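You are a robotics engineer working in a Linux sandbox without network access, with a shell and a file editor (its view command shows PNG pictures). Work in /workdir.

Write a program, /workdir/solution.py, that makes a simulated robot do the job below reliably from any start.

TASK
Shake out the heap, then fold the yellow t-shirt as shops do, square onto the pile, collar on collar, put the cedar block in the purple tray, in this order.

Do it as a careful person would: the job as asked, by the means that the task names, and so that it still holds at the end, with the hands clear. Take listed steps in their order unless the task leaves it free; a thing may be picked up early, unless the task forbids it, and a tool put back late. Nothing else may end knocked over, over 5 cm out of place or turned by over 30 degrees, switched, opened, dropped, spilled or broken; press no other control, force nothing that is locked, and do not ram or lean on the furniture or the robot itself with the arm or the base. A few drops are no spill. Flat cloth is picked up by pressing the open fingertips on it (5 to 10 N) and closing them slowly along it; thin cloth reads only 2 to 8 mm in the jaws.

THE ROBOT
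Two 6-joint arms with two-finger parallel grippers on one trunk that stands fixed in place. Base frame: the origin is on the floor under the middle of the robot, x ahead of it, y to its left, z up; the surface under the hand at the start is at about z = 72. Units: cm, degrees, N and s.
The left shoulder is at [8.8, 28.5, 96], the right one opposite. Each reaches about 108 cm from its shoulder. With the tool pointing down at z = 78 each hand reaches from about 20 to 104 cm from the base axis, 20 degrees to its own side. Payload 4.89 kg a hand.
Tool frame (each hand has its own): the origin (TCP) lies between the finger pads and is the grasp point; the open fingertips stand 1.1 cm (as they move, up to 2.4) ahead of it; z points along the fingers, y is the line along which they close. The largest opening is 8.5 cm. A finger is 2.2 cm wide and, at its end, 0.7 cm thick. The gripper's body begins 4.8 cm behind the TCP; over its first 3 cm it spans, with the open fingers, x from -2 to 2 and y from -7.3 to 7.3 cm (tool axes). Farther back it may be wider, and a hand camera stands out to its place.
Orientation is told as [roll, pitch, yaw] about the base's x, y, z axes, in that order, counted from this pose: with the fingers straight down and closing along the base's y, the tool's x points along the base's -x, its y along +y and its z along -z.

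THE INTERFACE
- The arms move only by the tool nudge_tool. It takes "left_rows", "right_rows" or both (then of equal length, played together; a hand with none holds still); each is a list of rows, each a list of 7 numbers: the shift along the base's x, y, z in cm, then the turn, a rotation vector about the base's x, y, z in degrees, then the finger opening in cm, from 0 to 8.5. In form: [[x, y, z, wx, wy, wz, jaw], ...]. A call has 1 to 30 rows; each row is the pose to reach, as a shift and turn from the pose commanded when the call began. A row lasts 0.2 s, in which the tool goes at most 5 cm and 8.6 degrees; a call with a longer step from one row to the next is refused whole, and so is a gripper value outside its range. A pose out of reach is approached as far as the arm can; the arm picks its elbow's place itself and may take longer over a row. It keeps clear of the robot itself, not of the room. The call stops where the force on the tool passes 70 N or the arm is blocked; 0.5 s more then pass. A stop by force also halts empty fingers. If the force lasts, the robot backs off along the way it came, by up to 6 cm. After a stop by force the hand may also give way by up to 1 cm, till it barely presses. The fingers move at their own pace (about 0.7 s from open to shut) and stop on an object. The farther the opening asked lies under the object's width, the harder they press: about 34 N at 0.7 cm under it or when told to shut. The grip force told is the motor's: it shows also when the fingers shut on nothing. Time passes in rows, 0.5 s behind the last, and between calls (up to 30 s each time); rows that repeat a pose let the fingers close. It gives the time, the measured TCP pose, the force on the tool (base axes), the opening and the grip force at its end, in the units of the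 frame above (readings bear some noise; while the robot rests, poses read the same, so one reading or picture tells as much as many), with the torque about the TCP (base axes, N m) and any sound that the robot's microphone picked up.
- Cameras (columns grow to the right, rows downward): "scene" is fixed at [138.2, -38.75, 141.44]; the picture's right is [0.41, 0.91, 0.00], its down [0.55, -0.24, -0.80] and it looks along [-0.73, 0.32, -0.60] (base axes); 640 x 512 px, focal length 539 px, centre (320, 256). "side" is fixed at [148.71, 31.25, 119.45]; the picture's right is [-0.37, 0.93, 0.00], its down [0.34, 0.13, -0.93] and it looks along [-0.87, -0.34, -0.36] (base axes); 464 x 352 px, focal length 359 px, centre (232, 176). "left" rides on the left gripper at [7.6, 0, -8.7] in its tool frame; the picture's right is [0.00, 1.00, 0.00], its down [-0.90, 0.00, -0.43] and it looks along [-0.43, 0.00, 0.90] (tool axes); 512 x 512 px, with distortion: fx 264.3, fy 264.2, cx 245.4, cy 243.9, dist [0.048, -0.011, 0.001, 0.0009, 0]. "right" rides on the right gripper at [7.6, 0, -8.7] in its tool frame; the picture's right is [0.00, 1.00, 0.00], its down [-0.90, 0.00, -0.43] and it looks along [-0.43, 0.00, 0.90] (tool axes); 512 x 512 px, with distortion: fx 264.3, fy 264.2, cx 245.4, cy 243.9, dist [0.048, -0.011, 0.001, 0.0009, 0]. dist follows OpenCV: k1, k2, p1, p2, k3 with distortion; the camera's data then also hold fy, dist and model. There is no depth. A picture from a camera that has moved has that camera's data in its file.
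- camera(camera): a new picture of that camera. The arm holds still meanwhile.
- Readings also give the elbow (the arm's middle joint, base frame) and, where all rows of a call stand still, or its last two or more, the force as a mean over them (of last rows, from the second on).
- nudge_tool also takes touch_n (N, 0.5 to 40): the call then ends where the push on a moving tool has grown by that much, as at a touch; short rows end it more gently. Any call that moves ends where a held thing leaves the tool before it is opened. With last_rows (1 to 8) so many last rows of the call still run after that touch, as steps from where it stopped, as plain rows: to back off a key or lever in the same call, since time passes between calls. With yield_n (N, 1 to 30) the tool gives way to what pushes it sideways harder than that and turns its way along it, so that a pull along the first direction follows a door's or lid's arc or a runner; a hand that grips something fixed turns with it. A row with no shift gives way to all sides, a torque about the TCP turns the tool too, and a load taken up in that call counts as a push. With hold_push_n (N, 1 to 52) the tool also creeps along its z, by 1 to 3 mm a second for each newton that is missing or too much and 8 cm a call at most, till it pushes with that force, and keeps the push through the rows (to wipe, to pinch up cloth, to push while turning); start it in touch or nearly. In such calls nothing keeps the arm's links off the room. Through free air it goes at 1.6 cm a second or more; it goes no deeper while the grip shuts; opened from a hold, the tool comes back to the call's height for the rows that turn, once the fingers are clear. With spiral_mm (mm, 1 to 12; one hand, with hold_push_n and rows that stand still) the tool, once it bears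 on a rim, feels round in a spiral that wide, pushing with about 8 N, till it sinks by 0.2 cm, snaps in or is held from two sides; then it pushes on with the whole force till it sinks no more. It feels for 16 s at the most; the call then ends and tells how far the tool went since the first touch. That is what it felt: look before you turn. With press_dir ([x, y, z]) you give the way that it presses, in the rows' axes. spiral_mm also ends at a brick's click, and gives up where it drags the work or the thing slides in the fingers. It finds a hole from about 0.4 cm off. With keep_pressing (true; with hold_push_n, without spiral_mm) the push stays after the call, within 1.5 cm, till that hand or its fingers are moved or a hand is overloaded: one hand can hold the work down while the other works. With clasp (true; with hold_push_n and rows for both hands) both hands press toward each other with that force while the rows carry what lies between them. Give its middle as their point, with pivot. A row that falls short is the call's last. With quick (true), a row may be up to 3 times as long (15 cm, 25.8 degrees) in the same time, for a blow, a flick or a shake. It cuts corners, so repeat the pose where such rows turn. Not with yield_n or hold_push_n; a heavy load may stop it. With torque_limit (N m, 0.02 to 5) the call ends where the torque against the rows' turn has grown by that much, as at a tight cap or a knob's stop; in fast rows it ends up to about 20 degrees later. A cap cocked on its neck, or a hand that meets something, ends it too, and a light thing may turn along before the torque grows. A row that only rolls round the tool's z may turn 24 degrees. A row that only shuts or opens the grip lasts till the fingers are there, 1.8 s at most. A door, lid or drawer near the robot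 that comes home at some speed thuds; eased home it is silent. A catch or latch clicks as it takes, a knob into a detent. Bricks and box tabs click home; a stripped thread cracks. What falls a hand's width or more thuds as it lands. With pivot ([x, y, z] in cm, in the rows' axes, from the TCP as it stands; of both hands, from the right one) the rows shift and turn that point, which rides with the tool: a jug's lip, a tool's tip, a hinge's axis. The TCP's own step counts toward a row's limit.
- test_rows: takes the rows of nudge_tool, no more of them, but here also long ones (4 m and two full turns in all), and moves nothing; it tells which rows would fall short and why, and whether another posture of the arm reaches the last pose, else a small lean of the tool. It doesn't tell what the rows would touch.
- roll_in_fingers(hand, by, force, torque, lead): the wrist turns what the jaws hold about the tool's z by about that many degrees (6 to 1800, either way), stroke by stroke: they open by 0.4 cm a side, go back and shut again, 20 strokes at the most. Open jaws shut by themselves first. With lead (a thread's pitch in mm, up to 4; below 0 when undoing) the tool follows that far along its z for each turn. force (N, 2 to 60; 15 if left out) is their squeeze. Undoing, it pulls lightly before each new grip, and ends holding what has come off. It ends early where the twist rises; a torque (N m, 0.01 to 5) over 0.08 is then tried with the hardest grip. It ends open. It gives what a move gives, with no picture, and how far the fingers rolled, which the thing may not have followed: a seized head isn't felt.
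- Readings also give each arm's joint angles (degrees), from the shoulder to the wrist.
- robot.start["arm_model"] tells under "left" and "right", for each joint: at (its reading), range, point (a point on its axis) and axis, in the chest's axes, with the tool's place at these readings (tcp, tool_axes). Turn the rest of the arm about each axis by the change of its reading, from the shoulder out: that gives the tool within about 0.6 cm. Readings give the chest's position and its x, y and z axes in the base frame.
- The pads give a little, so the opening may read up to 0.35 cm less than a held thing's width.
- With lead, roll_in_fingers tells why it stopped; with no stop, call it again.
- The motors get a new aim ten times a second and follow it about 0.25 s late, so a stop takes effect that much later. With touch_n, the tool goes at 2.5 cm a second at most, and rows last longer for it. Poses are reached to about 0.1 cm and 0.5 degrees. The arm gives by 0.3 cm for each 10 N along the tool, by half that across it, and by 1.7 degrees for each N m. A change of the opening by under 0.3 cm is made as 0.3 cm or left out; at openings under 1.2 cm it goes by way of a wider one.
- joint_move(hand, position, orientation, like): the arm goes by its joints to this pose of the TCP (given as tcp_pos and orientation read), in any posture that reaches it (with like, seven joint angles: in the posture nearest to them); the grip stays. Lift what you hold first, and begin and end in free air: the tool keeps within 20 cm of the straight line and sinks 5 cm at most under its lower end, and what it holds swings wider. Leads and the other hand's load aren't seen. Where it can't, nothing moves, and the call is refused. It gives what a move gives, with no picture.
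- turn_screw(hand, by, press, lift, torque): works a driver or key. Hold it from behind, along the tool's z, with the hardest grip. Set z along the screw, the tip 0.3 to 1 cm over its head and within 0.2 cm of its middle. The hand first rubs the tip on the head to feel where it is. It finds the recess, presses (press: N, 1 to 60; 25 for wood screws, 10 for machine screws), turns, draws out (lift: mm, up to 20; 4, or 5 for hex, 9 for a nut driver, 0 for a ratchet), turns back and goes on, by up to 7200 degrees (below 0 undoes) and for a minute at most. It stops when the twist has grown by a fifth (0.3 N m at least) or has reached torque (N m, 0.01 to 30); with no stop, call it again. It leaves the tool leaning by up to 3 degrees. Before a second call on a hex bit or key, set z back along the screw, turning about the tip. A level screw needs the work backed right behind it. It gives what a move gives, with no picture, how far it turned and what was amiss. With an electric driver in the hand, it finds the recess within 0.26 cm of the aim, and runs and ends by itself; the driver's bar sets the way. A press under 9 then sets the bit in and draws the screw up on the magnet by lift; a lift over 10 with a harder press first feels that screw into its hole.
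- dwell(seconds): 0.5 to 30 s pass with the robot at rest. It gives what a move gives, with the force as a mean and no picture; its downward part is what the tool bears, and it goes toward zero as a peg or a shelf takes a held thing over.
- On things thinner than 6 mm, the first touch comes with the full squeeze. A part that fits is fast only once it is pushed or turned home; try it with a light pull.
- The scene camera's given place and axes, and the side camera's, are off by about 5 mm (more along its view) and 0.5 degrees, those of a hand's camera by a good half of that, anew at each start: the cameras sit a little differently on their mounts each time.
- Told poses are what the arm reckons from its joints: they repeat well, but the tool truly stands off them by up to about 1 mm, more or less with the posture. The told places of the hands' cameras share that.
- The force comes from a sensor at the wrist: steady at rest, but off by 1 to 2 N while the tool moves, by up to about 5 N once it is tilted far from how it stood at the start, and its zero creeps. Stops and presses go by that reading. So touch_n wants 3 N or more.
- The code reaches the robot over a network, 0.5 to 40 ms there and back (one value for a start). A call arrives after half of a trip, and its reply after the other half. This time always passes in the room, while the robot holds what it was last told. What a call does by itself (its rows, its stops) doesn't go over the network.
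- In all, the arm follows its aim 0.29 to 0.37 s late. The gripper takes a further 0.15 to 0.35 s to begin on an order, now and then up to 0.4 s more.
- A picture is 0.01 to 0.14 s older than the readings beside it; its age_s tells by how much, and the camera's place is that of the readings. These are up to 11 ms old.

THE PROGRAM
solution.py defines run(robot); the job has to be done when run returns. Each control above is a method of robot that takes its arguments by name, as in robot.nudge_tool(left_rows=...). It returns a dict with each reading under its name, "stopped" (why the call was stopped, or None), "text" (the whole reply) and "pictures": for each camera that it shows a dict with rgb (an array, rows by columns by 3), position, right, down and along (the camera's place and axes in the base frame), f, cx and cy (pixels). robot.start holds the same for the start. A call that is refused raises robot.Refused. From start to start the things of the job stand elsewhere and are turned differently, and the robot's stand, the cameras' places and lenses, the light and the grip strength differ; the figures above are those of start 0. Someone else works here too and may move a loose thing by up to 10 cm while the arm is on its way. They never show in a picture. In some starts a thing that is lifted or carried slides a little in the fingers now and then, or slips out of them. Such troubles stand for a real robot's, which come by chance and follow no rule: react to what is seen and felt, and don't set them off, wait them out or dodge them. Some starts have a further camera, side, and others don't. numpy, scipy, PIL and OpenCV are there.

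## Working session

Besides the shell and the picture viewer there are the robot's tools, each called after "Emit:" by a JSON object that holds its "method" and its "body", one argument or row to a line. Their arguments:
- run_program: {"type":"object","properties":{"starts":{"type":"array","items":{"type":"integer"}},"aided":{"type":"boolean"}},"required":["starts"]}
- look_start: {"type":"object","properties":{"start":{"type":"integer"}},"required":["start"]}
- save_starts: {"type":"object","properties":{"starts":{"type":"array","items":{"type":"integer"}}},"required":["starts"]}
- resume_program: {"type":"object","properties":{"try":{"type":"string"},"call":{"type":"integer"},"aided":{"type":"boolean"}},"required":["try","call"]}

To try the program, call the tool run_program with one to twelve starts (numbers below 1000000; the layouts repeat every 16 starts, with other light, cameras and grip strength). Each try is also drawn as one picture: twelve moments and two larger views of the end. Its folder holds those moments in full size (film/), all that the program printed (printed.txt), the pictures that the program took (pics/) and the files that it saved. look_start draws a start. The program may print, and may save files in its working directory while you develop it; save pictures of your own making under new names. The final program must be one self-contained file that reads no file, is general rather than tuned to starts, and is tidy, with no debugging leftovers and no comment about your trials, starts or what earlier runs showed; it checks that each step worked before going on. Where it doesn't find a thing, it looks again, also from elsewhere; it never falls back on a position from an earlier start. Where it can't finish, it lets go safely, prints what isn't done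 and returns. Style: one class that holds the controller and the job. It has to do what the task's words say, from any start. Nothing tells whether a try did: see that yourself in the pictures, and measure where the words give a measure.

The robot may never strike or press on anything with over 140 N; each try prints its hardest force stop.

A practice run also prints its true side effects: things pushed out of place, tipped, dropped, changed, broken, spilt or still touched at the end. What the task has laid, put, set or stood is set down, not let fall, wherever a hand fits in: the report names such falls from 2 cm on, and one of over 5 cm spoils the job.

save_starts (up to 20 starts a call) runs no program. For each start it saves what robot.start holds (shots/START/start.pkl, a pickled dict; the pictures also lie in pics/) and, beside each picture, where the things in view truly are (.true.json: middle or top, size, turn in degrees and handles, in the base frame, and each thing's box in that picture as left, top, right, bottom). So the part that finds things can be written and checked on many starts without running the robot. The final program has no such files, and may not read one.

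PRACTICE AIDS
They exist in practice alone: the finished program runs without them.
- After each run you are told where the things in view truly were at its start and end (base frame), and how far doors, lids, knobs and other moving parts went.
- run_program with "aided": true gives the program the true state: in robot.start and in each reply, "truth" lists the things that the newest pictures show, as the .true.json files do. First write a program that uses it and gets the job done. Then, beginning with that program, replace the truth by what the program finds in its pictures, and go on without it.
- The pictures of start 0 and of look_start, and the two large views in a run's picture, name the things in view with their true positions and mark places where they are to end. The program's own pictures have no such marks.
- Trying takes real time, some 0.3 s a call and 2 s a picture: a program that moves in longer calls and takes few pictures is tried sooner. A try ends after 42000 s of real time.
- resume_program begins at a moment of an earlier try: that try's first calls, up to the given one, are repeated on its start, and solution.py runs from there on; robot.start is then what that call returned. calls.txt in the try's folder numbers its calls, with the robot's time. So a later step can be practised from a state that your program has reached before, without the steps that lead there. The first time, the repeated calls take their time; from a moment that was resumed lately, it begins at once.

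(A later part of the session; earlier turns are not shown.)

```bash
cd /workdir && cat dev/fin.py; cat dev/show.py; cat dev/t5.py; for s in 153 169 205 206 210 212 217 243 56 59 60 83; do echo == $s; grep -E "flat|front|package|on pile|SETBACK|END|side " runs/024_start$s/log.txt | cut -c1-200; done
```

```text
import sys,re; sys.path.insert(0,'/workdir/dev')
from util import *
# fin.py run tag [starts]: the pictures taken at log lines (by clock) -> rows
def pics_at(d,t,w=.45):
    calls=[l.split() for l in open(d+'/calls.txt')]; cams=[c for c in calls if c[3]=='camera']
    fs=[f for f in sorted(glob.glob(d+'/pics/*.png')) if '/000_' not in f]
    return [f for c,f in zip(cams[len(cams)-len(fs):],fs) if abs(float(c[1])-t)<=w]
def times(d,tag): return [float(re.match(r'\[ *\d+ +([\d.]+)\]',l).group(1)) for l in open(d+'/log.txt') if re.match(r'\[ *\d+ +[\d.]+\] +'+tag,l)]
def crop(f,size):
    p=loadpic(f); im=p['rgb']; c=im.astype(float)+4
    m=((c[...,2]/c[...,1]<.5)&(c[...,1]/c[...,0]>.62)&(c[...,0]>80)).astype(np.uint8); m=cv2.morphologyEx(m,cv2.MORPH_OPEN,np.ones((5,5)))
    n,l,st,ce=cv2.connectedComponentsWithStats(m)
    if n<2: u,h=np.array(im.shape[1::-1])/2,200
    else: k=1+np.argmax(st[1:,4]); u=st[k,:2]+st[k,2:4]/2; h=max(max(st[k,2:4])*.72,40)
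    s=size/2/h; M=np.array([[s,0,size/2-s*u[0]],[0,s,size/2-s*u[1]]]); o=cv2.warpAffine(im,M,(size,size),flags=cv2.INTER_CUBIC)
    cv2.putText(o,f.split('start')[-1].replace('/pics','').replace('.png',''),(4,14),0,.45,(0,255,0),1); return o
if __name__=='__main__':
    run,size,cols=sys.argv[1],int(sys.argv[2]),int(sys.argv[3]); tags=sys.argv[4].split(','); ims=[]
    for d in ([f'runs/{run}_start{s}' for s in sys.argv[5:]] or sorted(glob.glob(f'runs/{run}_start*'),key=lambda d:int(d.split('start')[1]))):
        for tag in tags:
            name,i,j=(tag.split(':')+['-1','0'])[:3] if tag.count(':')==0 else tag.split(':')
            try: ims.append(crop(pics_at(d,times(d,name)[int(i)])[int(j)],size))
            except Exception as e: ims.append(np.zeros((size,size,3),np.uint8))
    save('dev/o.png',montage(ims,cols))
import sys; sys.path.insert(0,'/workdir/dev')
from util import *
# show.py out cols size files...
fs=sys.argv[3:]
ims=[]
for f in fs:
    im=cv2.imread(f)[:,:,::-1].copy(); h=int(sys.argv[2]); im=cv2.resize(im,(im.shape[1]*h//im.shape[0],h),interpolation=cv2.INTER_AREA)
    cv2.putText(im,f.split('runs/')[-1].replace('/pics','').replace('.png',''),(4,14),0,.45,(0,255,0),1); ims.append(im)
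save('/workdir/dev/o.png',montage(ims,int(sys.argv[1])))
from mock import *
for k in map(int,sys.argv[1:]):
    print(k); r,b=make(k); ShirtFolder.note=lambda s,*a:print('     ',*a) if a[0] in('plans','margin','short','open') and V else None
    V=len(sys.argv)<5
    L=b.free_spot((46, 52), (65, 0)); wanted = AHEAD * np.sign(direction(b.pile[2])[0]); print(L,b.pile)
    b.fetch(L); r.report('fetch'); b.look(L); r.report('look')
    b.shirt=poly((*L,100),[(-19,0),(0,-10),(19,0),(0,10)]); t=time.process_time()
    _,d=b.lay_out(b.far_ends(),None,[(1,L,wanted,False),(0,L,-wanted,False)],36.); r.report(f'sleeves {d}'); b.look(L)
    opt=b.crosswise
    for dd in (d,-d):
        b.look(L); b.shirt=poly((*(L-dd*10),heading(dd)),FLAT*(.6,1)); f,ends=b.hem()
        S,s=b.lay_out(ends,-direction(f[2]),opt(False),LENGTH); r.report(f'side {S} {s}')
        for front in (False,True):
            b.look(S); b.shirt=poly((*(S+s*19.4),heading(-s)),FLAT); f,ends=b.hem()
            P,e=b.lay_out(ends,-direction(f[2]),opt(front)+[(6.5,b.free_spot((46,45),(65,0)),wanted,False)]*(not front),LENGTH); r.report(f'  final {front} {P} {e}')
            if abs(e[0])<.5:
                b.look(P); b.shirt=poly((*(P+e*19.4),heading(-e)),FLAT); f,ends=b.hem()
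                P,e=b.lay_out(ends,-direction(f[2]),opt(False)+[(6.5,b.free_spot((46,45),(65,0)),wanted,False)],LENGTH); r.report(f'    then {P} {e}')
    L=b.free_spot((46,45),(65,0)); f=np.append(L+wanted*21.4,heading(-wanted)); b.look(L); b.shirt=poly(f,FLAT); r.report('look')
    A=resampled(FLAT,.3); A[:,1]=np.minimum(A[:,1],9.3); B=A.copy(); B[:,1]=np.maximum(B[:,1],-9.3); C=B.copy(); C[:,0]=np.maximum(C[:,0],20.4)
    q=[poly(f,A),poly(f,B),poly(f,C)]
    def see(spot,h): r.report('fold'); b.look(spot); b.shirt=q.pop(0)
    b.see_shirt=see
    f=b.fold_sides(f); b.fold_hem(f); b.carry_to_pile(); r.report('carry')
    print(time.process_time()-t)
== 153
[  408  55.7] flat [78.5, -2.5, 175.3] 11.78 12.8 32.28
[  805  87.7] flat [54.5, -14.9, 74.4] 1.38 1.94 42.79
[  805  87.7] front [60.599998474121094, 56.29999923706055]
[ 1213 119.5] flat [56.1, 18.2, -75.6] 1.11 0.77 43.39
[ 1213 119.5] front [4.699999809265137, 4.300000190734863]
[ 1567 151.0] flat [43.3, -0.1, 1.3] 1.57 0.78 43.29
[ 1567 151.0] front [8.0, 5.099999904632568]
[ 1713 167.5] side [42.8, 0.5, 1.5] [8.7, 8.9, 8.8, 9.0, 9.0, 9.2, 9.4, 9.4, 9.4, 9.6, 9.5, 9.5, 9.5, 9.4, 9.4, 9.3, 9.3, 9.3, 9.2, 9.2, 9.2, 9.1, 9.1, 9.0, 9.0]
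[ 1875 183.3] side [42.9, -0.0, 2.8] [8.4, 8.5, 8.6, 8.9, 9.0, 9.0, 9.1, 9.2, 9.2, 9.1, 9.1, 9.0, 9.0, 9.1, 8.9, 9.0, 8.8, 8.9, 8.7, 8.8, 8.9, 9.0, 9.0, 8.9, 8.9]
[ 2068 204.5] package [74.4, 1.6, -177.2] [21.7, 18.6] 0.07
[ 2456 231.8] on pile [2.0, 0.2] -4.38 [22.6, 19.2] 0.08 [[1.5, 0.4], [-2.3, -0.0]] 0.55
[ 2646 249.5] on pile [0.9, 0.0] -1.3 [23.8, 19.5] 0.12 [[1.0, -0.1], [-0.6, 0.2]] 1.09
[ 2646 249.5] front [63.099998474121094]
[ 2704 303.8] END
== 169
[  456  57.2] flat [77.2, -2.0, 175.8] 11.97 13.07 31.74
[  849  90.0] flat [56.0, -15.4, 78.0] 1.07 1.61 42.74
[  849  90.0] front [59.5, 75.19999694824219]
[ 1262 119.5] flat [55.0, 18.0, -72.8] 0.93 1.17 43.44
[ 1262 119.5] front [10.5, 12.199999809265137]
[ 1647 150.8] flat [43.0, 0.6, 5.0] 0.96 0.78 43.03
[ 1647 150.8] front [6.900000095367432, 7.900000095367432]
[ 1796 166.3] side [42.6, 1.2, 4.5] [8.5, 8.6, 8.7, 8.8, 9.0, 8.9, 9.0, 9.0, 9.0, 8.9, 9.0, 8.9, 9.0, 8.9, 8.8, 8.9, 8.8, 8.9, 8.9, 8.7, 8.8, 8.9, 8.9, 8.8, 8.6]
[ 1990 181.7] side [42.6, 1.0, 4.4] [8.5, 8.4, 8.5, 8.6, 8.7, 8.8, 8.7, 8.8, 8.9, 8.8, 8.9, 8.8, 8.9, 8.9, 8.8, 8.7, 8.6, 8.7, 8.6, 8.7, 8.6, 8.7, 8.7, 8.7, 8.5]
[ 2212 204.1] package [74.5, 3.1, -176.1] [21.1, 18.1] 0.05
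[ 2572 230.6] on pile [0.9, -0.1] -2.1 [20.0, 19.0] 0.08 [[-0.5, -0.2], [-2.3, 0.3]] 1.03
[ 2572 230.6] SETBACK the shirt does not lie square on the pile
[ 3546 351.6] flat [60.4, -18.2, 93.2] 3.35 7.94 42.67
[ 3707 381.1] flat [60.6, -15.7, 91.7] 1.42 5.27 42.09
[ 3881 411.7] flat [60.6, -15.8, 90.8] 2.98 4.98 41.3
[ 4096 440.6] flat [63.6, -15.7, 93.7] 10.49 11.14 34.15
[ 4292 472.8] flat [80.0, -0.2, 171.9] 1.67 1.69 41.85
[ 4292 472.8] front [7.300000190734863, 15.0]
[ 4458 505.9] flat [56.6, -16.2, 76.3] 1.21 3.26 42.16
[ 4630 533.9] SETBACK the shirt would not lie flat
[ 4641 544.7] flat [61.9, -16.3, 91.7] 0.93 2.72 43.02
[ 4804 575.1] flat [61.2, -16.1, 89.6] 0.77 2.59 42.9
[ 4964 604.4] flat [61.6, -15.6, 89.6] 0.97 2.43 42.87
[ 4964 604.4] front [74.5, 71.80000305175781]
[ 5119 632.7] flat [57.8, 18.5, -78.1] 1.12 3.24 43.02
[ 5327 663.6] flat [61.9, 18.6, -88.7] 1.34 1.99 42.91
[ 5327 663.6] front [8.899999618530273, 13.0]
[ 5546 694.0] flat [42.7, 2.3, 0.7] 0.77 3.58 42.51
[ 5726 724.1] flat [59.3, -16.1, 88.1] 0.66 3.02 42.73
[ 5891 753.8] flat [59.6, -16.1, 88.6] 0.9 2.66 42.91
[ 5891 753.8] front [1.7999999523162842, 5.5]
[ 6133 785.6] flat [42.6, -1.4, 1.1] 0.81 3.14 43.05
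[ 6347 813.9] SETBACK the shirt would not lie flat
[ 6358 824.5] flat [60.8, -16.3, 89.2] 1.02 2.64 42.59
[ 6556 856.2] flat [58.8, -16.4, 86.2] 0.75 2.79 42.59
[ 6739 886.8] flat [61.2, -16.1, 92.6] 1.21 2.76 42.84
[ 6945 915.1] flat [79.1, -1.2, 177.9] 9.12 10.07 33.46
[ 7140 947.8] flat [53.9, -15.4, 75.6] 1.04 1.15 43.31
[ 7141 947.8] front [3.299999952316284, 5.400000095367432]
[ 7337 979.0] flat [42.6, -0.3, 3.2] 1.12 0.62 43.22
[ 7337 979.0] front [6.400000095367432, 9.300000190734863]
[ 7422 996.4] side [42.1, -0.5, 4.9] [8.6, 8.7, 8.8, 8.9, 9.0, 9.0, 8.8, 8.9, 9.0, 9.0, 9.0, 9.1, 9.1, 9.2, 9.1, 9.1, 9.0, 8.9, 8.8, 8.9, 8.8, 8.9, 8.8, 8.8, 8.9]
[ 7493 1013.0] side [42.2, -0.9, 5.8] [8.4, 8.6, 8.7, 8.9, 8.9, 8.9, 9.0, 9.0, 9.1, 9.1, 9.1, 9.1, 9.2, 9.1, 9.1, 9.1, 9.0, 9.0, 8.9, 8.9, 8.9, 8.8, 8.7, 8.6, 8.4]
[ 7606 1035.3] package [73.9, 2.2, -171.8] [21.4, 18.6] 0.07
[ 7866 1061.7] on pile [0.8, 0.6] 0.94 [21.6, 18.8] 0.08 [[0.1, 0.6], [-1.6, -0.9]] 0.64
[ 7866 1061.7] front [82.69999694824219]
[ 7917 1116.2] END
== 205
[  142  30.5] flat [61.9, -6.8, -2.6] 15.88 22.52 20.59
[  930  96.6] flat [86.5, 1.8, -179.6] 4.96 5.49 38.11
[ 1379 130.7] flat [52.4, -9.6, 79.5] 1.48 2.06 43.43
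[ 1379 130.7] front [6.699999809265137, 6.0]
[ 1701 162.0] flat [90.0, -1.8, 178.8] 1.24 2.27 43.3
[ 1701 162.0] front [7.5, 9.399999618530273]
[ 1855 179.4] side [90.3, -1.7, 181.6] [8.7, 8.7, 8.6, 8.8, 8.8, 8.8, 8.7, 8.7, 8.9, 8.8, 8.8, 8.8, 9.0, 8.7, 8.9, 8.8, 8.8, 8.8, 8.7, 8.7, 8.9, 8.8, 8.8, 8.8, 8.7]
[ 2012 195.8] side [90.2, -1.1, 183.7] [8.6, 8.7, 8.8, 8.6, 8.7, 8.8, 8.9, 9.0, 9.1, 9.0, 9.1, 9.1, 9.0, 9.0, 8.9, 8.8, 8.9, 8.7, 8.8, 8.7, 8.7, 8.6, 8.5, 8.5, 8.3]
[ 2228 219.0] package [58.6, -3.3, 3.9] [21.9, 18.4] 0.06
[ 2639 250.7] on pile [0.1, 0.3] 1.48 [22.4, 19.4] 0.11 [[0.0, 0.6], [-0.2, -0.3]] 1.17
[ 2639 250.7] front [63.599998474121094]
[ 2670 279.3] END
== 206
[  543  57.4] flat [57.6, 0.1, -6.8] 11.95 12.88 32.64
[  915  88.3] flat [65.6, 15.7, -92.0] 1.13 1.32 43.16
[  916  88.3] front [3.0, 3.4000000953674316]
[ 1293 118.0] flat [92.2, -2.1, -179.1] 0.79 0.81 42.95
[ 1293 118.0] front [6.199999809265137, 5.099999904632568]
[ 1479 134.9] side [92.5, -2.7, -178.6] [9.0, 9.0, 9.2, 9.2, 9.4, 9.4, 9.3, 9.5, 9.5, 9.5, 9.4, 9.4, 9.4, 9.3, 9.3, 9.2, 9.2, 9.2, 9.1, 9.1, 9.1, 9.0, 9.0, 8.7, 8.7]
[ 1650 152.5] side [92.5, -2.9, -177.5] [8.8, 8.8, 8.9, 8.9, 8.8, 8.8, 8.9, 8.9, 8.8, 8.8, 8.9, 8.7, 8.8, 8.8, 8.7, 8.7, 8.5, 8.6, 8.7, 8.7, 8.8, 8.6, 8.7, 8.8, 8.8]
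[ 1858 174.9] package [61.1, -3.8, 1.1] [21.5, 18.9] 0.06
[ 2315 204.2] on pile [-0.6, 0.2] 0.58 [21.4, 19.5] 0.11 [[-1.4, 0.4], [-0.2, -0.0]] 0.83
[ 2315 204.2] front [32.0]
[ 2366 252.1] END
== 210
[  414  53.3] flat [79.1, -1.8, 176.5] 10.86 11.71 33.46
[  819  87.8] flat [56.2, -16.5, 77.8] 1.83 1.12 43.39
[  819  87.8] front [74.5999984741211, 71.4000015258789]
[ 1181 116.2] flat [55.6, 16.4, -74.1] 1.59 2.6 43.32
[ 1181 116.2] front [7.699999809265137, 10.199999809265137]
[ 1568 147.8] flat [42.5, -0.9, 1.2] 1.72 0.89 43.64
[ 1568 147.8] front [5.099999904632568, 7.0]
[ 1725 163.2] side [41.8, -1.2, 3.3] [9.1, 9.2, 9.4, 9.4, 9.5, 9.4, 9.6, 9.7, 9.7, 9.6, 9.7, 9.7, 9.6, 9.5, 9.4, 9.5, 9.5, 9.4, 9.3, 9.2, 9.3, 9.3, 8.9, 8.9, 8.8]
[ 1944 180.1] side [41.9, -1.5, 4.1] [9.5, 9.6, 9.7, 9.7, 9.7, 9.7, 9.7, 9.7, 9.6, 9.7, 9.6, 9.6, 9.5, 9.6, 9.5, 9.4, 9.4, 9.1, 9.1, 9.0, 9.2, 9.2, 9.1, 9.0, 9.0]
[ 2126 202.2] package [73.7, 0.6, -175.8] [22.0, 19.7] 0.07
[ 2541 230.5] on pile [0.5, -0.1] -0.91 [23.1, 21.5] 0.13 [[0.3, 0.9], [-0.6, 1.1]] 1.22
[ 2541 230.5] SETBACK the shirt does not lie square on the pile
[ 3505 352.1] flat [62.3, -18.5, 96.9] 3.08 7.36 43.35
[ 3666 385.4] flat [60.2, -15.9, 90.1] 1.54 4.71 43.02
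[ 3810 414.8] flat [61.1, -16.1, 90.1] 1.81 4.5 43.22
[ 4010 443.7] flat [77.7, 0.2, -177.0] 9.78 10.79 32.48
[ 4171 475.0] flat [54.1, -15.9, 74.7] 1.32 0.75 43.4
[ 4171 475.0] front [78.30000305175781, 86.5]
[ 4306 503.7] flat [57.0, 16.6, -79.4] 1.96 0.75 43.88
[ 4306 503.7] front [9.100000381469727, 9.600000381469727]
[ 4458 529.4] SETBACK the shirt would not lie flat
[ 4468 539.6] flat [42.2, -1.5, 3.2] 1.87 0.78 44.02
[ 4469 539.6] front [4.900000095367432, 7.199999809265137]
[ 4553 556.1] side [42.1, -1.2, 2.8] [8.4, 8.5, 8.5, 8.7, 8.6, 8.8, 8.9, 8.9, 9.0, 9.0, 9.1, 9.1, 9.2, 9.2, 9.1, 9.3, 9.2, 8.9, 9.0, 9.0, 8.9, 8.9, 9.0, 9.0, 8.9]
[ 4643 572.7] side [41.9, -2.1, 3.7] [8.8, 8.8, 8.9, 9.0, 9.1, 9.2, 9.2, 9.2, 9.2, 9.2, 9.1, 9.2, 9.3, 9.2, 9.0, 9.1, 9.0, 8.8, 8.9, 9.0, 8.8, 8.9, 9.0, 9.1, 8.7]
[ 4750 594.9] package [74.1, -0.2, -176.0] [22.1, 18.7] 0.07
[ 5243 623.3] on pile [1.3, 0.0] -1.87 [23.5, 18.5] 0.07 [[1.0, -0.5], [-1.1, -0.3]] 0.53
[ 5359 639.6] on pile [0.6, 0.0] -1.82 [23.7, 18.5] 0.08 [[0.5, -0.6], [-0.4, -0.2]] 0.66
[ 5359 639.6] front [79.0]
[ 5419 693.0] END
== 212
[  436  55.3] flat [51.3, 7.1, -5.2] 11.92 12.81 33.77
[  796  85.7] flat [58.5, -15.4, 87.8] 0.95 0.89 43.09
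[  796  85.7] front [5.0, 5.5]
[ 1196 116.4] flat [86.6, 0.4, -176.5] 1.25 1.06 43.29
[ 1196 116.4] front [3.0999999046325684, 3.5999999046325684]
[ 1398 133.1] side [86.6, -0.7, -178.5] [8.0, 8.2, 8.2, 8.4, 8.5, 8.5, 8.5, 8.7, 8.7, 8.9, 8.9, 8.8, 8.8, 8.7, 8.9, 8.9, 8.6, 8.8, 8.8, 8.8, 9.0, 8.9, 8.9, 8.9, 8.8]
[ 1577 148.8] side [86.7, 0.2, -176.8] [8.5, 8.6, 8.7, 8.8, 8.9, 8.7, 8.8, 8.8, 8.7, 8.7, 8.6, 8.7, 8.5, 8.6, 8.7, 8.5, 8.6, 8.6, 8.5, 8.6, 8.7, 8.7, 8.6, 8.7, 8.6]
[ 1771 169.9] package [54.7, -1.5, 3.9] [22.2, 18.0] 0.06
[ 2223 197.5] on pile [-0.9, -0.2] -1.49 [21.3, 18.8] 0.09 [[-1.8, -0.4], [0.3, 0.2]] 0.91
[ 2223 197.5] front [39.900001525878906]
[ 2273 242.6] END
== 217
[  446  56.7] flat [78.4, -3.0, 175.0] 12.0 13.04 32.44
[  828  88.4] flat [54.6, -15.1, 74.1] 1.32 1.29 43.19
[  828  88.4] front [58.900001525878906, 54.099998474121094]
[ 1239 120.1] flat [54.9, 17.1, -74.7] 1.56 2.16 43.39
[ 1239 120.1] front [5.0, 5.900000095367432]
[ 1580 150.6] flat [43.3, -1.2, 0.5] 1.73 1.92 43.36
[ 1580 150.6] front [7.300000190734863, 7.400000095367432]
[ 1761 166.2] side [43.0, -1.0, 2.6] [8.5, 8.6, 8.6, 8.7, 8.7, 8.8, 8.8, 8.7, 8.9, 8.9, 8.8, 9.0, 8.9, 8.8, 9.0, 9.0, 8.9, 8.8, 8.8, 8.9, 8.9, 8.8, 8.7, 8.9, 8.8]
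[ 1956 182.0] side [43.2, -1.5, 3.5] [8.5, 8.5, 8.6, 8.7, 8.8, 8.9, 8.8, 8.9, 8.9, 8.8, 8.8, 8.7, 8.8, 8.8, 8.7, 8.8, 8.7, 8.7, 8.6, 8.6, 8.5, 8.6, 8.5, 8.5, 8.4]
[ 2153 203.1] package [75.4, 0.6, -175.4] [21.2, 18.2] 0.04
[ 2536 230.4] on pile [1.5, -0.3] -7.12 [22.4, 18.4] 0.1 [[0.7, -0.5], [-1.0, 0.3]] 0.6
[ 2651 244.7] on pile [1.1, -0.4] -3.24 [22.7, 18.4] 0.12 [[0.8, -0.9], [-0.7, 0.3]] 1.02
[ 2750 258.6] on pile [0.8, -0.5] -1.76 [22.5, 18.8] 0.13 [[0.5, -0.9], [-0.7, 0.4]] 1.25
[ 2750 258.6] front [60.599998474121094]
[ 2807 312.6] END
== 243
[  289  40.3] flat [49.2, 0.8, -1.6] 15.98 16.43 32.93
[  600  70.2] flat [60.5, 16.1, -91.1] 1.71 1.01 43.56
[  600  70.2] front [6.599999904632568, 8.199999809265137]
[  969 101.5] flat [87.5, -2.1, 176.6] 1.76 0.96 43.6
[  969 101.5] front [6.300000190734863, 6.199999809265137]
[ 1161 118.3] side [87.5, -2.4, 176.8] [9.0, 8.9, 9.0, 9.0, 9.1, 9.2, 9.2, 9.1, 9.2, 9.0, 9.1, 9.1, 9.0, 8.9, 8.9, 8.8, 8.9, 8.9, 8.8, 8.8, 8.7, 8.8, 8.6, 8.6, 8.5]
[ 1354 134.4] side [87.7, -1.8, 177.3] [9.0, 8.9, 9.1, 9.0, 9.0, 9.1, 9.1, 9.0, 8.9, 8.9, 8.8, 8.9, 8.9, 8.8, 8.8, 8.7, 8.6, 8.5, 8.5, 8.4, 8.6, 8.5, 8.4, 8.4, 8.3]
[ 1567 155.8] package [56.1, -0.3, -3.4] [22.3, 18.0] 0.07
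[ 2060 186.2] on pile [0.1, -1.4] -3.82 [22.7, 18.6] 0.07 [[0.2, -1.4], [-0.3, 1.4]] 0.62
[ 2060 186.2] front [56.400001525878906]
[ 2096 216.2] END
== 56
[  480  54.1] flat [77.7, 1.4, 175.3] 12.24 13.34 31.57
[  855  86.2] flat [56.2, -15.7, 76.3] 1.24 1.39 43.06
[  855  86.2] front [82.0, 67.80000305175781]
[ 1241 115.4] flat [60.5, -16.1, 87.8] 1.27 1.42 43.09
[ 1241 115.4] front [77.5, 68.5999984741211]
[ 1608 144.3] flat [57.5, 23.4, -79.1] 1.42 0.96 43.8
[ 1608 144.3] front [7.900000095367432, 3.4000000953674316]
[ 1901 175.5] flat [42.8, 1.9, -1.2] 1.76 1.26 43.44
[ 1901 175.5] front [6.0, 0.20000000298023224]
[ 2088 192.6] side [42.6, 2.2, -0.0] [8.8, 8.8, 9.0, 9.0, 9.0, 9.3, 9.3, 9.3, 9.3, 9.3, 9.3, 9.3, 9.3, 9.3, 9.3, 9.3, 9.0, 9.0, 8.8, 8.8, 8.8, 8.8, 8.8, 8.8, 8.8]
[ 2279 208.8] side [42.5, 2.1, -0.6] [8.6, 8.8, 8.8, 8.8, 9.0, 9.0, 9.0, 9.0, 9.0, 9.0, 8.9, 8.9, 8.9, 8.9, 8.9, 8.9, 8.8, 8.8, 8.8, 8.8, 8.8, 8.8, 8.7, 8.7, 8.7]
[ 2454 229.9] package [74.2, 1.7, -179.0] [21.3, 18.7] 0.06
[ 2781 257.2] on pile [0.3, -0.0] -1.02 [22.3, 19.1] 0.12 [[-0.3, -0.2], [-0.7, 0.1]] 0.98
[ 2781 257.2] front [77.19999694824219]
[ 2841 313.5] END
== 59
[  403  56.8] flat [54.9, -2.1, -2.7] 11.53 12.33 32.91
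[  756  86.9] flat [65.4, 16.7, -92.3] 1.65 1.55 43.78
[  756  86.9] front [7.5, 6.400000095367432]
[ 1144 116.3] flat [91.9, -0.8, -179.5] 1.55 1.13 43.49
[ 1144 116.3] front [8.199999809265137, 6.599999904632568]
[ 1350 132.0] side [92.2, -1.5, -180.0] [8.0, 8.0, 8.3, 8.5, 8.5, 8.5, 8.8, 8.8, 8.8, 8.8, 8.8, 8.8, 8.8, 8.8, 9.0, 9.0, 8.8, 9.0, 9.0, 8.8, 9.0, 9.0, 9.0, 9.0, 8.8]
[ 1536 147.4] side [92.5, -0.5, -178.1] [8.2, 8.2, 8.3, 8.6, 8.6, 8.7, 8.7, 9.0, 9.0, 8.8, 8.9, 8.9, 9.0, 8.8, 8.8, 8.9, 8.7, 8.7, 8.8, 8.8, 8.9, 8.7, 8.7, 8.8, 8.8]
[ 1750 170.1] package [60.5, -1.4, 2.0] [22.0, 18.8] 0.07
[ 2207 198.4] on pile [-0.5, 0.2] -0.03 [22.2, 19.1] 0.09 [[-0.9, 0.1], [0.2, -0.3]] 0.74
[ 2207 198.4] front [51.29999923706055]
[ 2273 259.4] END
== 60
[  453  55.9] flat [77.7, -1.2, 177.7] 12.38 13.45 31.68
[  862  89.7] flat [55.3, -16.3, 79.1] 1.14 1.17 43.37
[  862  89.7] front [66.9000015258789, 55.79999923706055]
[ 1265 119.1] flat [56.4, 16.9, -77.4] 0.87 1.8 43.32
[ 1265 119.1] front [5.800000190734863, 2.700000047683716]
[ 1598 149.0] flat [42.5, -0.3, 3.0] 1.55 0.71 43.03
[ 1598 149.0] front [6.099999904632568, 3.5999999046325684]
[ 1734 164.2] side [42.4, 0.1, 2.9] [8.6, 8.7, 8.7, 8.8, 8.8, 8.9, 8.9, 9.0, 9.0, 8.9, 9.0, 9.0, 8.9, 8.8, 8.7, 8.7, 8.6, 8.7, 8.7, 8.6, 8.3, 8.4, 8.4, 8.3, 8.5]
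[ 1892 181.1] side [42.3, -0.8, 4.0] [8.7, 8.8, 8.7, 8.8, 8.9, 8.9, 8.8, 8.9, 8.8, 8.9, 8.7, 8.8, 8.7, 8.8, 8.8, 8.7, 8.6, 8.7, 8.6, 8.7, 8.8, 8.8, 8.7, 8.7, 8.7]
[ 2092 202.9] package [73.9, 1.3, -175.6] [21.8, 18.2] 0.06
[ 2465 231.9] on pile [1.3, 0.4] -3.53 [23.1, 18.8] 0.1 [[1.1, 0.2], [-1.0, -0.1]] 1.12
[ 2610 246.6] on pile [0.7, 0.2] -0.36 [23.8, 18.9] 0.11 [[1.1, 0.2], [-0.2, -0.2]] 1.7
[ 2610 246.6] SETBACK the shirt on the pile is not neat
[ 3352 340.3] flat [60.1, -21.9, 80.6] 1.18 2.57 42.32
[ 3505 372.3] flat [59.8, -15.7, 88.9] 1.12 2.51 43.12
[ 3505 372.3] front [16.600000381469727, 7.699999809265137]
[ 3651 402.3] flat [43.4, -1.9, 4.3] 0.84 2.72 42.54
[ 3810 433.1] flat [61.1, -15.9, 93.4] 0.64 3.2 42.33
[ 3972 462.4] flat [60.9, -15.6, 92.1] 0.63 3.27 42.29
[ 4175 490.2] flat [76.9, -0.8, 179.8] 10.92 11.66 31.02
[ 4336 524.2] flat [54.2, -15.5, 76.9] 1.01 1.91 43.21
[ 4336 524.2] front [4.0, 1.600000023841858]
[ 4500 550.6] SETBACK the shirt would not lie flat
[ 4511 560.6] flat [42.7, 1.2, -1.4] 0.96 1.74 43.28
[ 4511 560.6] front [6.199999809265137, 3.0]
[ 4600 576.5] side [42.5, 1.3, -0.6] [8.7, 8.7, 8.7, 8.7, 8.8, 8.8, 8.8, 8.8, 8.8, 8.8, 8.9, 8.9, 8.9, 8.9, 8.9, 8.9, 9.0, 8.7, 8.7, 8.8, 8.8, 8.8, 8.8, 8.6, 8.6]
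[ 4678 592.8] side [42.6, 1.0, -1.2] [8.7, 8.7, 8.7, 8.9, 8.8, 8.8, 9.0, 9.0, 9.0, 8.9, 8.9, 8.9, 8.8, 8.8, 8.8, 8.7, 8.7, 8.7, 8.9, 8.9, 8.8, 8.8, 8.8, 8.7, 8.7]
[ 4786 613.4] package [74.1, 0.2, -180.2] [21.2, 18.5] 0.05
[ 5018 640.2] on pile [0.0, -0.4] -3.99 [21.6, 19.7] 0.14 [[-0.9, -0.3], [-1.0, 1.1]] 1.25
[ 5018 640.2] front [33.79999923706055]
[ 5062 694.5] END
== 83
[  299  41.2] flat [49.0, 1.4, -4.3] 15.93 16.91 33.59
[  617  73.2] flat [60.4, 15.7, -92.7] 1.57 1.26 43.41
[  617  73.2] front [6.400000095367432, 9.399999618530273]
[  995 104.8] flat [86.5, -1.8, 177.5] 1.34 0.63 43.49
[  995 104.8] front [8.600000381469727, 6.699999809265137]
[ 1218 122.5] side [86.6, -2.2, 177.3] [8.7, 8.8, 8.6, 8.7, 8.8, 8.8, 8.9, 9.0, 9.1, 9.1, 9.2, 9.3, 9.1, 9.1, 9.0, 9.0, 8.9, 8.9, 8.8, 8.8, 8.9, 9.0, 9.0, 8.9, 8.9]
[ 1408 137.8] side [86.7, -1.6, 177.6] [8.7, 8.7, 8.9, 8.8, 8.8, 9.0, 9.1, 9.1, 9.0, 9.0, 9.1, 9.1, 9.0, 9.0, 8.9, 8.6, 8.5, 8.5, 8.4, 8.5, 8.5, 8.4, 8.4, 8.3, 8.3]
[ 1617 159.1] package [54.6, -0.4, -3.3] [21.7, 18.8] 0.07
[ 2106 189.3] on pile [-0.8, -1.0] 3.74 [22.4, 20.4] 0.16 [[-1.0, -0.1], [0.4, 1.0]] 1.87
[ 2106 189.3] SETBACK the shirt on the pile is not neat
[ 3174 308.7] flat [67.7, 18.7, -83.6] 3.55 8.05 42.52
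[ 3369 341.6] flat [61.2, 16.1, -90.9] 3.33 5.87 40.33
[ 3525 371.2] flat [61.4, 16.4, -90.6] 3.42 5.13 40.59
[ 3709 401.2] flat [48.8, -0.7, -2.6] 8.33 9.21 36.28
[ 3853 431.3] flat [60.8, 15.7, -90.4] 1.07 0.83 42.97
[ 3853 431.3] front [7.900000095367432, 7.300000190734863]
[ 4023 462.1] flat [86.3, -0.6, 180.5] 0.98 1.15 43.06
[ 4023 462.1] front [6.300000190734863, 6.900000095367432]
[ 4095 477.6] side [86.4, -0.9, 181.3] [8.8, 8.8, 8.8, 9.0, 9.0, 8.9, 9.1, 9.1, 9.1, 9.3, 9.3, 9.2, 9.2, 9.2, 9.1, 9.1, 9.1, 9.0, 9.0, 9.0, 8.9, 8.6, 8.6, 8.6, 8.5]
[ 4172 493.1] side [86.3, -0.2, 182.2] [8.6, 8.6, 8.9, 9.0, 9.0, 9.1, 8.9, 9.0, 9.0, 9.1, 9.1, 9.0, 9.0, 8.8, 8.9, 8.9, 8.7, 8.8, 8.6, 8.7, 8.7, 8.8, 8.8, 8.6, 8.6]
[ 4270 514.9] package [54.8, -1.2, 1.4] [21.9, 18.6] 0.08
[ 4505 544.0] on pile [-0.5, -1.1] -0.85 [22.7, 19.3] 0.13 [[-0.8, -1.2], [0.4, 0.9]] 1.08
[ 4505 544.0] front [48.099998474121094]
[ 4532 572.6] END
```

```bash
cd /workdir && python dev/fin.py 024 330 6 "on pile:0:0,on pile:0:1"
```

```text
(no output)
```

View /workdir/dev/o.png

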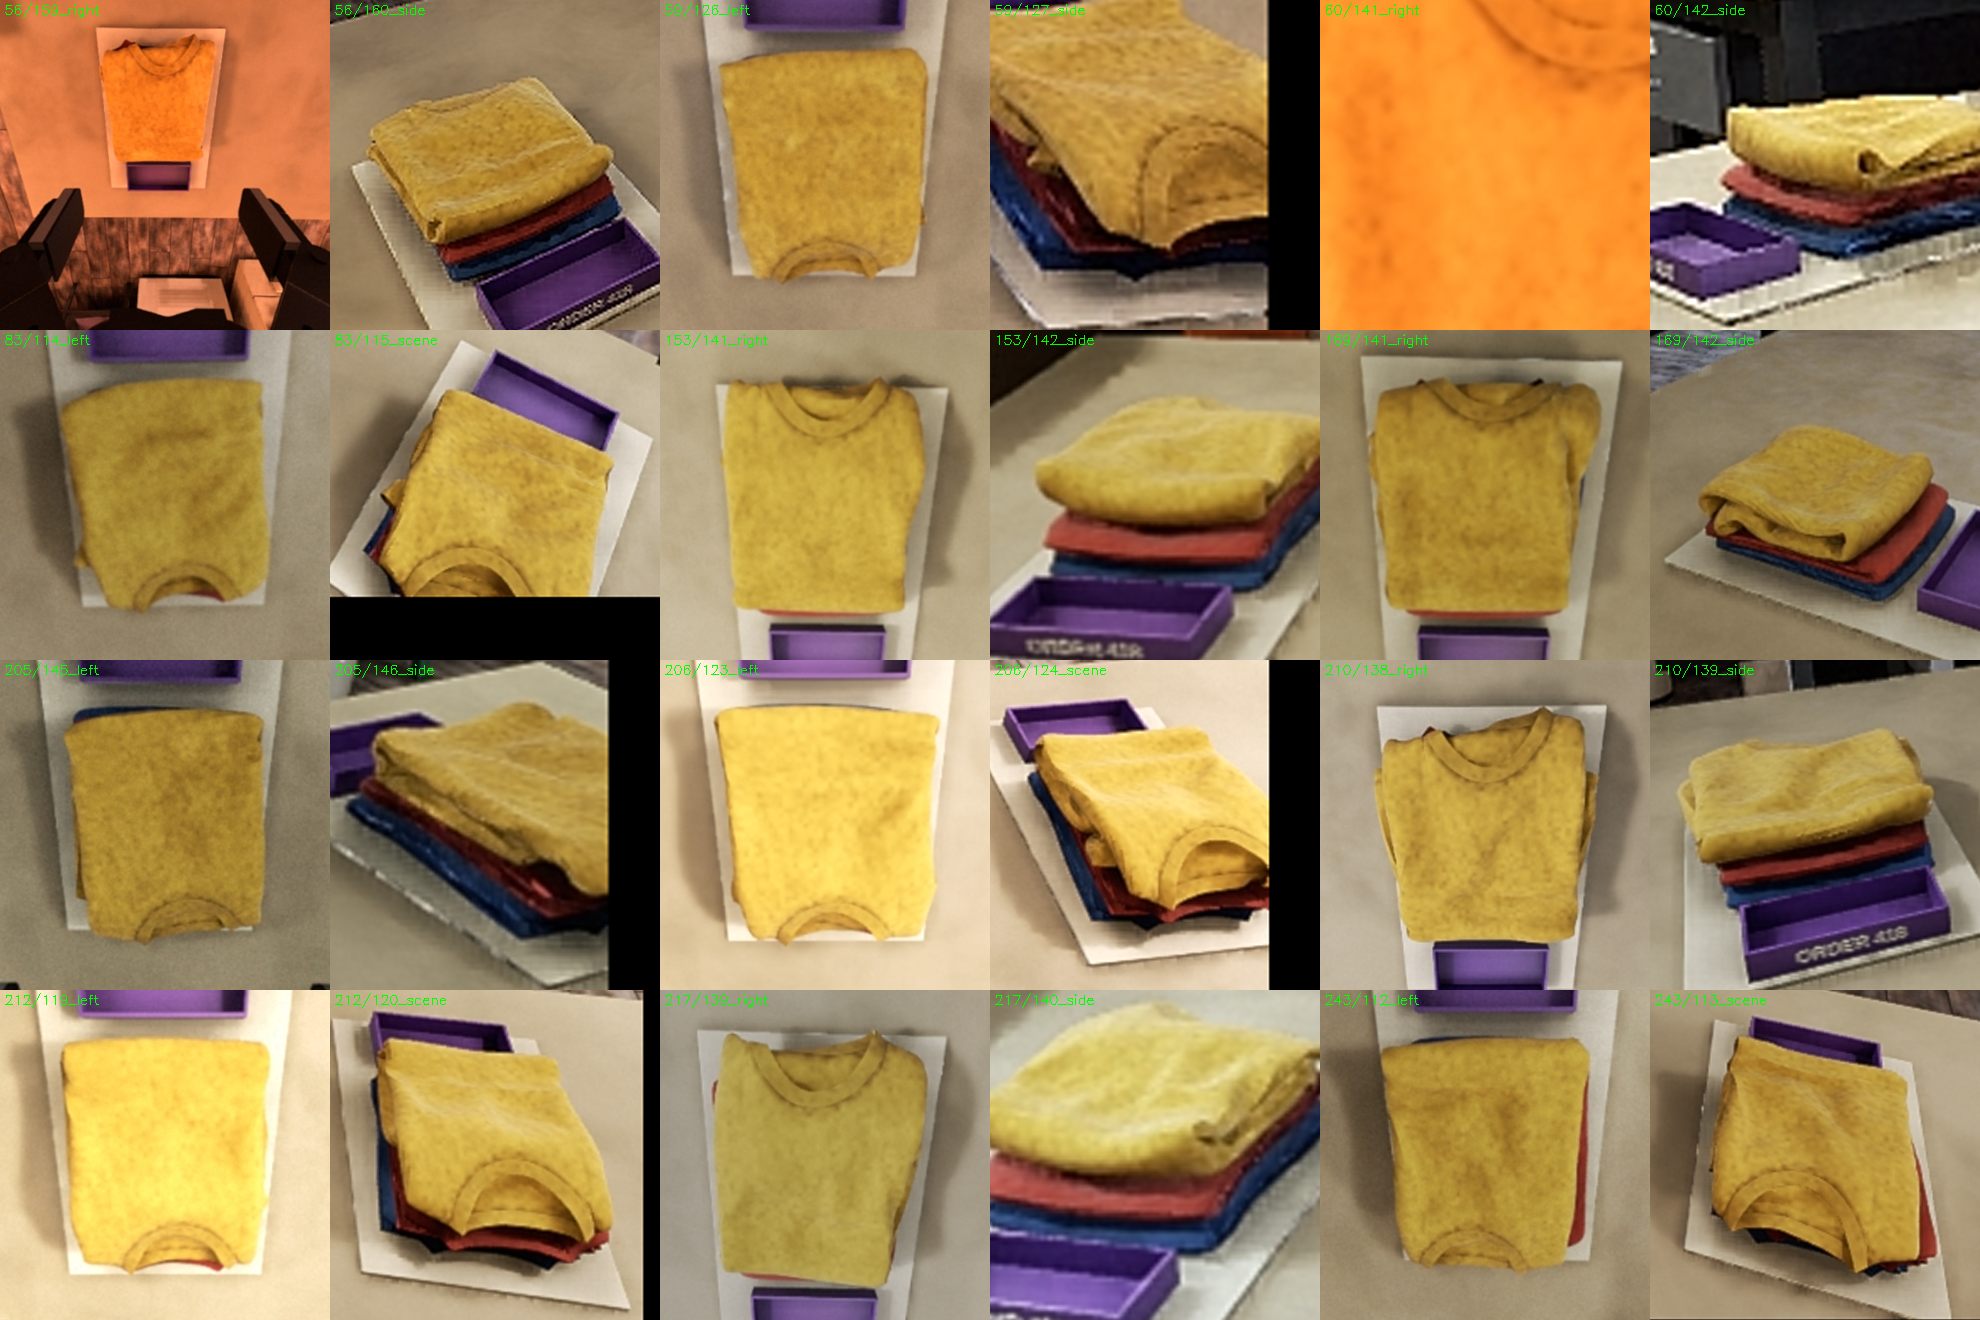

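```bash
cd /workdir && python dev/fin.py 024 330 6 "on pile:-1:0,on pile:-1:1" 60 83 153 169 210 217; ls runs/024_start60 runs/024_start60/film; cat runs/024_start60/printed.txt | head; cat dev/mock.py
```

```text
runs/024_start60:
calls.txt
film
film.png
log.txt
pics
printed.txt
snap_01.png
snap_02.png
snap_03.png
snap_04.png
snap_05.png
snap_06.png
snap_07.png
snap_08.png
snap_09.png
snap_10.png
snap_11.png
snap_12.png
snap_13.png
snap_14.png
snap_15.png
snap_16.png
snap_17.png
snap_18.png
snap_19.png
snap_20.png
snap_21.png
snap_22.png
snap_23.png
snap_24.png
snap_25.png
snap_26.png
snap_27.png
snap_28.png
snap_29.png
snap_30.png
snap_31.png
snap_32.png
solution.py

runs/024_start60/film:
00_0s.png
01_29s.png
02_53s.png
03_95s.png
04_123s.png
05_161s.png
06_206s.png
07_262s.png
08_331s.png
09_466s.png
10_587s.png
11_694s.png
Setback: the shirt on the pile is not neat
Setback: the shirt would not lie flat
import sys,time,pickle; sys.path.insert(0,'/workdir/dev')
from main import *
import main
np.set_printoptions(precision=1,suppress=True,linewidth=200)
class Mock:
    class Refused(Exception): pass
    def __init__(s,k):
        s.start=pickle.load(open(f'/workdir/shots/{k}/start.pkl','rb')); s.st=dict(s.start); s.st['stopped']=None; s.st['text']=''
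        s.P={h:np.array(s.st[h+'_tcp_pos'],float) for h in HANDS}; s.R={h:Rotation.from_euler('xyz',s.st[h+'_orientation'],degrees=True) for h in HANDS}
        s.J={h:8.5 for h in HANDS}; s.worst=[99,99,0]; s.floor=72.2; s.check=True
    def nudge_tool(s,quick=False,touch_n=None,**k):
        n=len(next(iter(k.values()))); assert n<=30
        if touch_n: n=min(n,2)
        P0=dict(s.P); R0=dict(s.R)
        for i in range(n):
            for h in HANDS:
                if h+'_rows' in k:
                    r=np.array(k[h+'_rows'][i]); p=P0[h]+r[:3]; R=Rotation.from_rotvec(r[3:6],degrees=True)*R0[h]; f=3 if quick else 1
                    assert np.linalg.norm(p-s.P[h])<=5*f and np.degrees((R*s.R[h].inv()).magnitude())<=8.6*f,('step',h,i,p-s.P[h])
                    s.P[h],s.R[h],s.J[h]=p,R,r[6]
                s.st[h+'_tcp_pos']=s.P[h].tolist(); s.st[h+'_orientation']=s.R[h].as_euler('xyz',degrees=True).tolist()
            s.b.state=s.st
            s.q={h:s.b.measured(h,shifted(getattr(s,'q',s.b.aim)[h],jaw=s.J[h])) for h in HANDS}
            if s.check:
                s.worst=[min(s.worst[0],s.b.gap(s.q)),min(s.worst[1],*[s.b.spare(h,s.q[h]) for h in HANDS]),max(s.worst[2],*[abs(s.b.twist(h,s.q[h])) for h in HANDS])]
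        for h in HANDS:
            s.st[h+'_contact_force']=[0,0,max(0,33*(s.floor-s.q[h][2]))]; s.st[h+'_grip_width']=max(s.J[h],.4)
        s.st['clock']+=n*.2+.5; s.st['stopped']='touch' if touch_n else None
        return dict(s.st)
    def report(s,tag):
        print(f'   {tag:12s} t{s.st["clock"]:5.1f} gap {s.worst[0]:5.1f} spare {s.worst[1]:5.1f} twist {s.worst[2]:4.0f}', '  <<<<' if s.worst[0]<0 or s.worst[1]<0 or s.worst[2]>173 else ''); s.worst=[99,99,0]
def poly(frame,pts):
    m=np.zeros(GRID.shape[:2],np.uint8); cv2.fillPoly(m,[np.round(cells(placed(np.array(frame,float),pts)).T[:,::-1]).astype(np.int32)],1); return m>0

for n in ("note","show","odd","snap","peek"): setattr(ShirtFolder,n,lambda s,*a:None)
def truth(k):
    import glob,json
    T={}
    for d in glob.glob('/workdir/shots/*'):
        if int(d.split('/')[-1])%16==k%16:
            for f in glob.glob(d+'/pics/*.true.json'):
                for t in json.load(open(f))['things']: T[t['name']]=t
    return T
def make(k):
    r=Mock(k); b=ShirtFolder(r); r.b=b; T=truth(k)
    A=k%16 in (0,2,5,6,7,8,9,12)
    c=T['folded red t-shirt']['centre'][:2] if 'folded red t-shirt' in T else (77.2,-40.5)
    b.pile=np.array([*c,-178 if A else 2.]); b.size=np.array([22.9,19.])
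    box=lambda a,b_,c,d:poly(b.pile,[(a,c),(b_,c),(b_,d),(a,d)])
    b.table=poly((*c,180 if A else 0),[(-30.3,-92),(48,-92),(48,31.5),(-30.3,31.5)])
    b.room=b.table&(depth_in(~hull(box(-12,12,-10,10)|box(-21,-13,-7.5,7.5)))>4.5)
    b.tray=placed(b.pile,(-17.1,0)); b.block=np.array(T['cedar block']['centre'][:2])
    b.shirt=poly((0,0,0),np.array(T['yellow t-shirt']['corners'])[:,:2]); b.shirt=depth_in(~b.shirt)<2
    b.pictures=lambda hands=HANDS:None; b.see_heap=lambda h,z:b.look_closely(h,GRID[b.shirt].mean(0),44.)
    b.travel({h:b.rest(h) for h in HANDS}); r.report('start')
    return r,b
```

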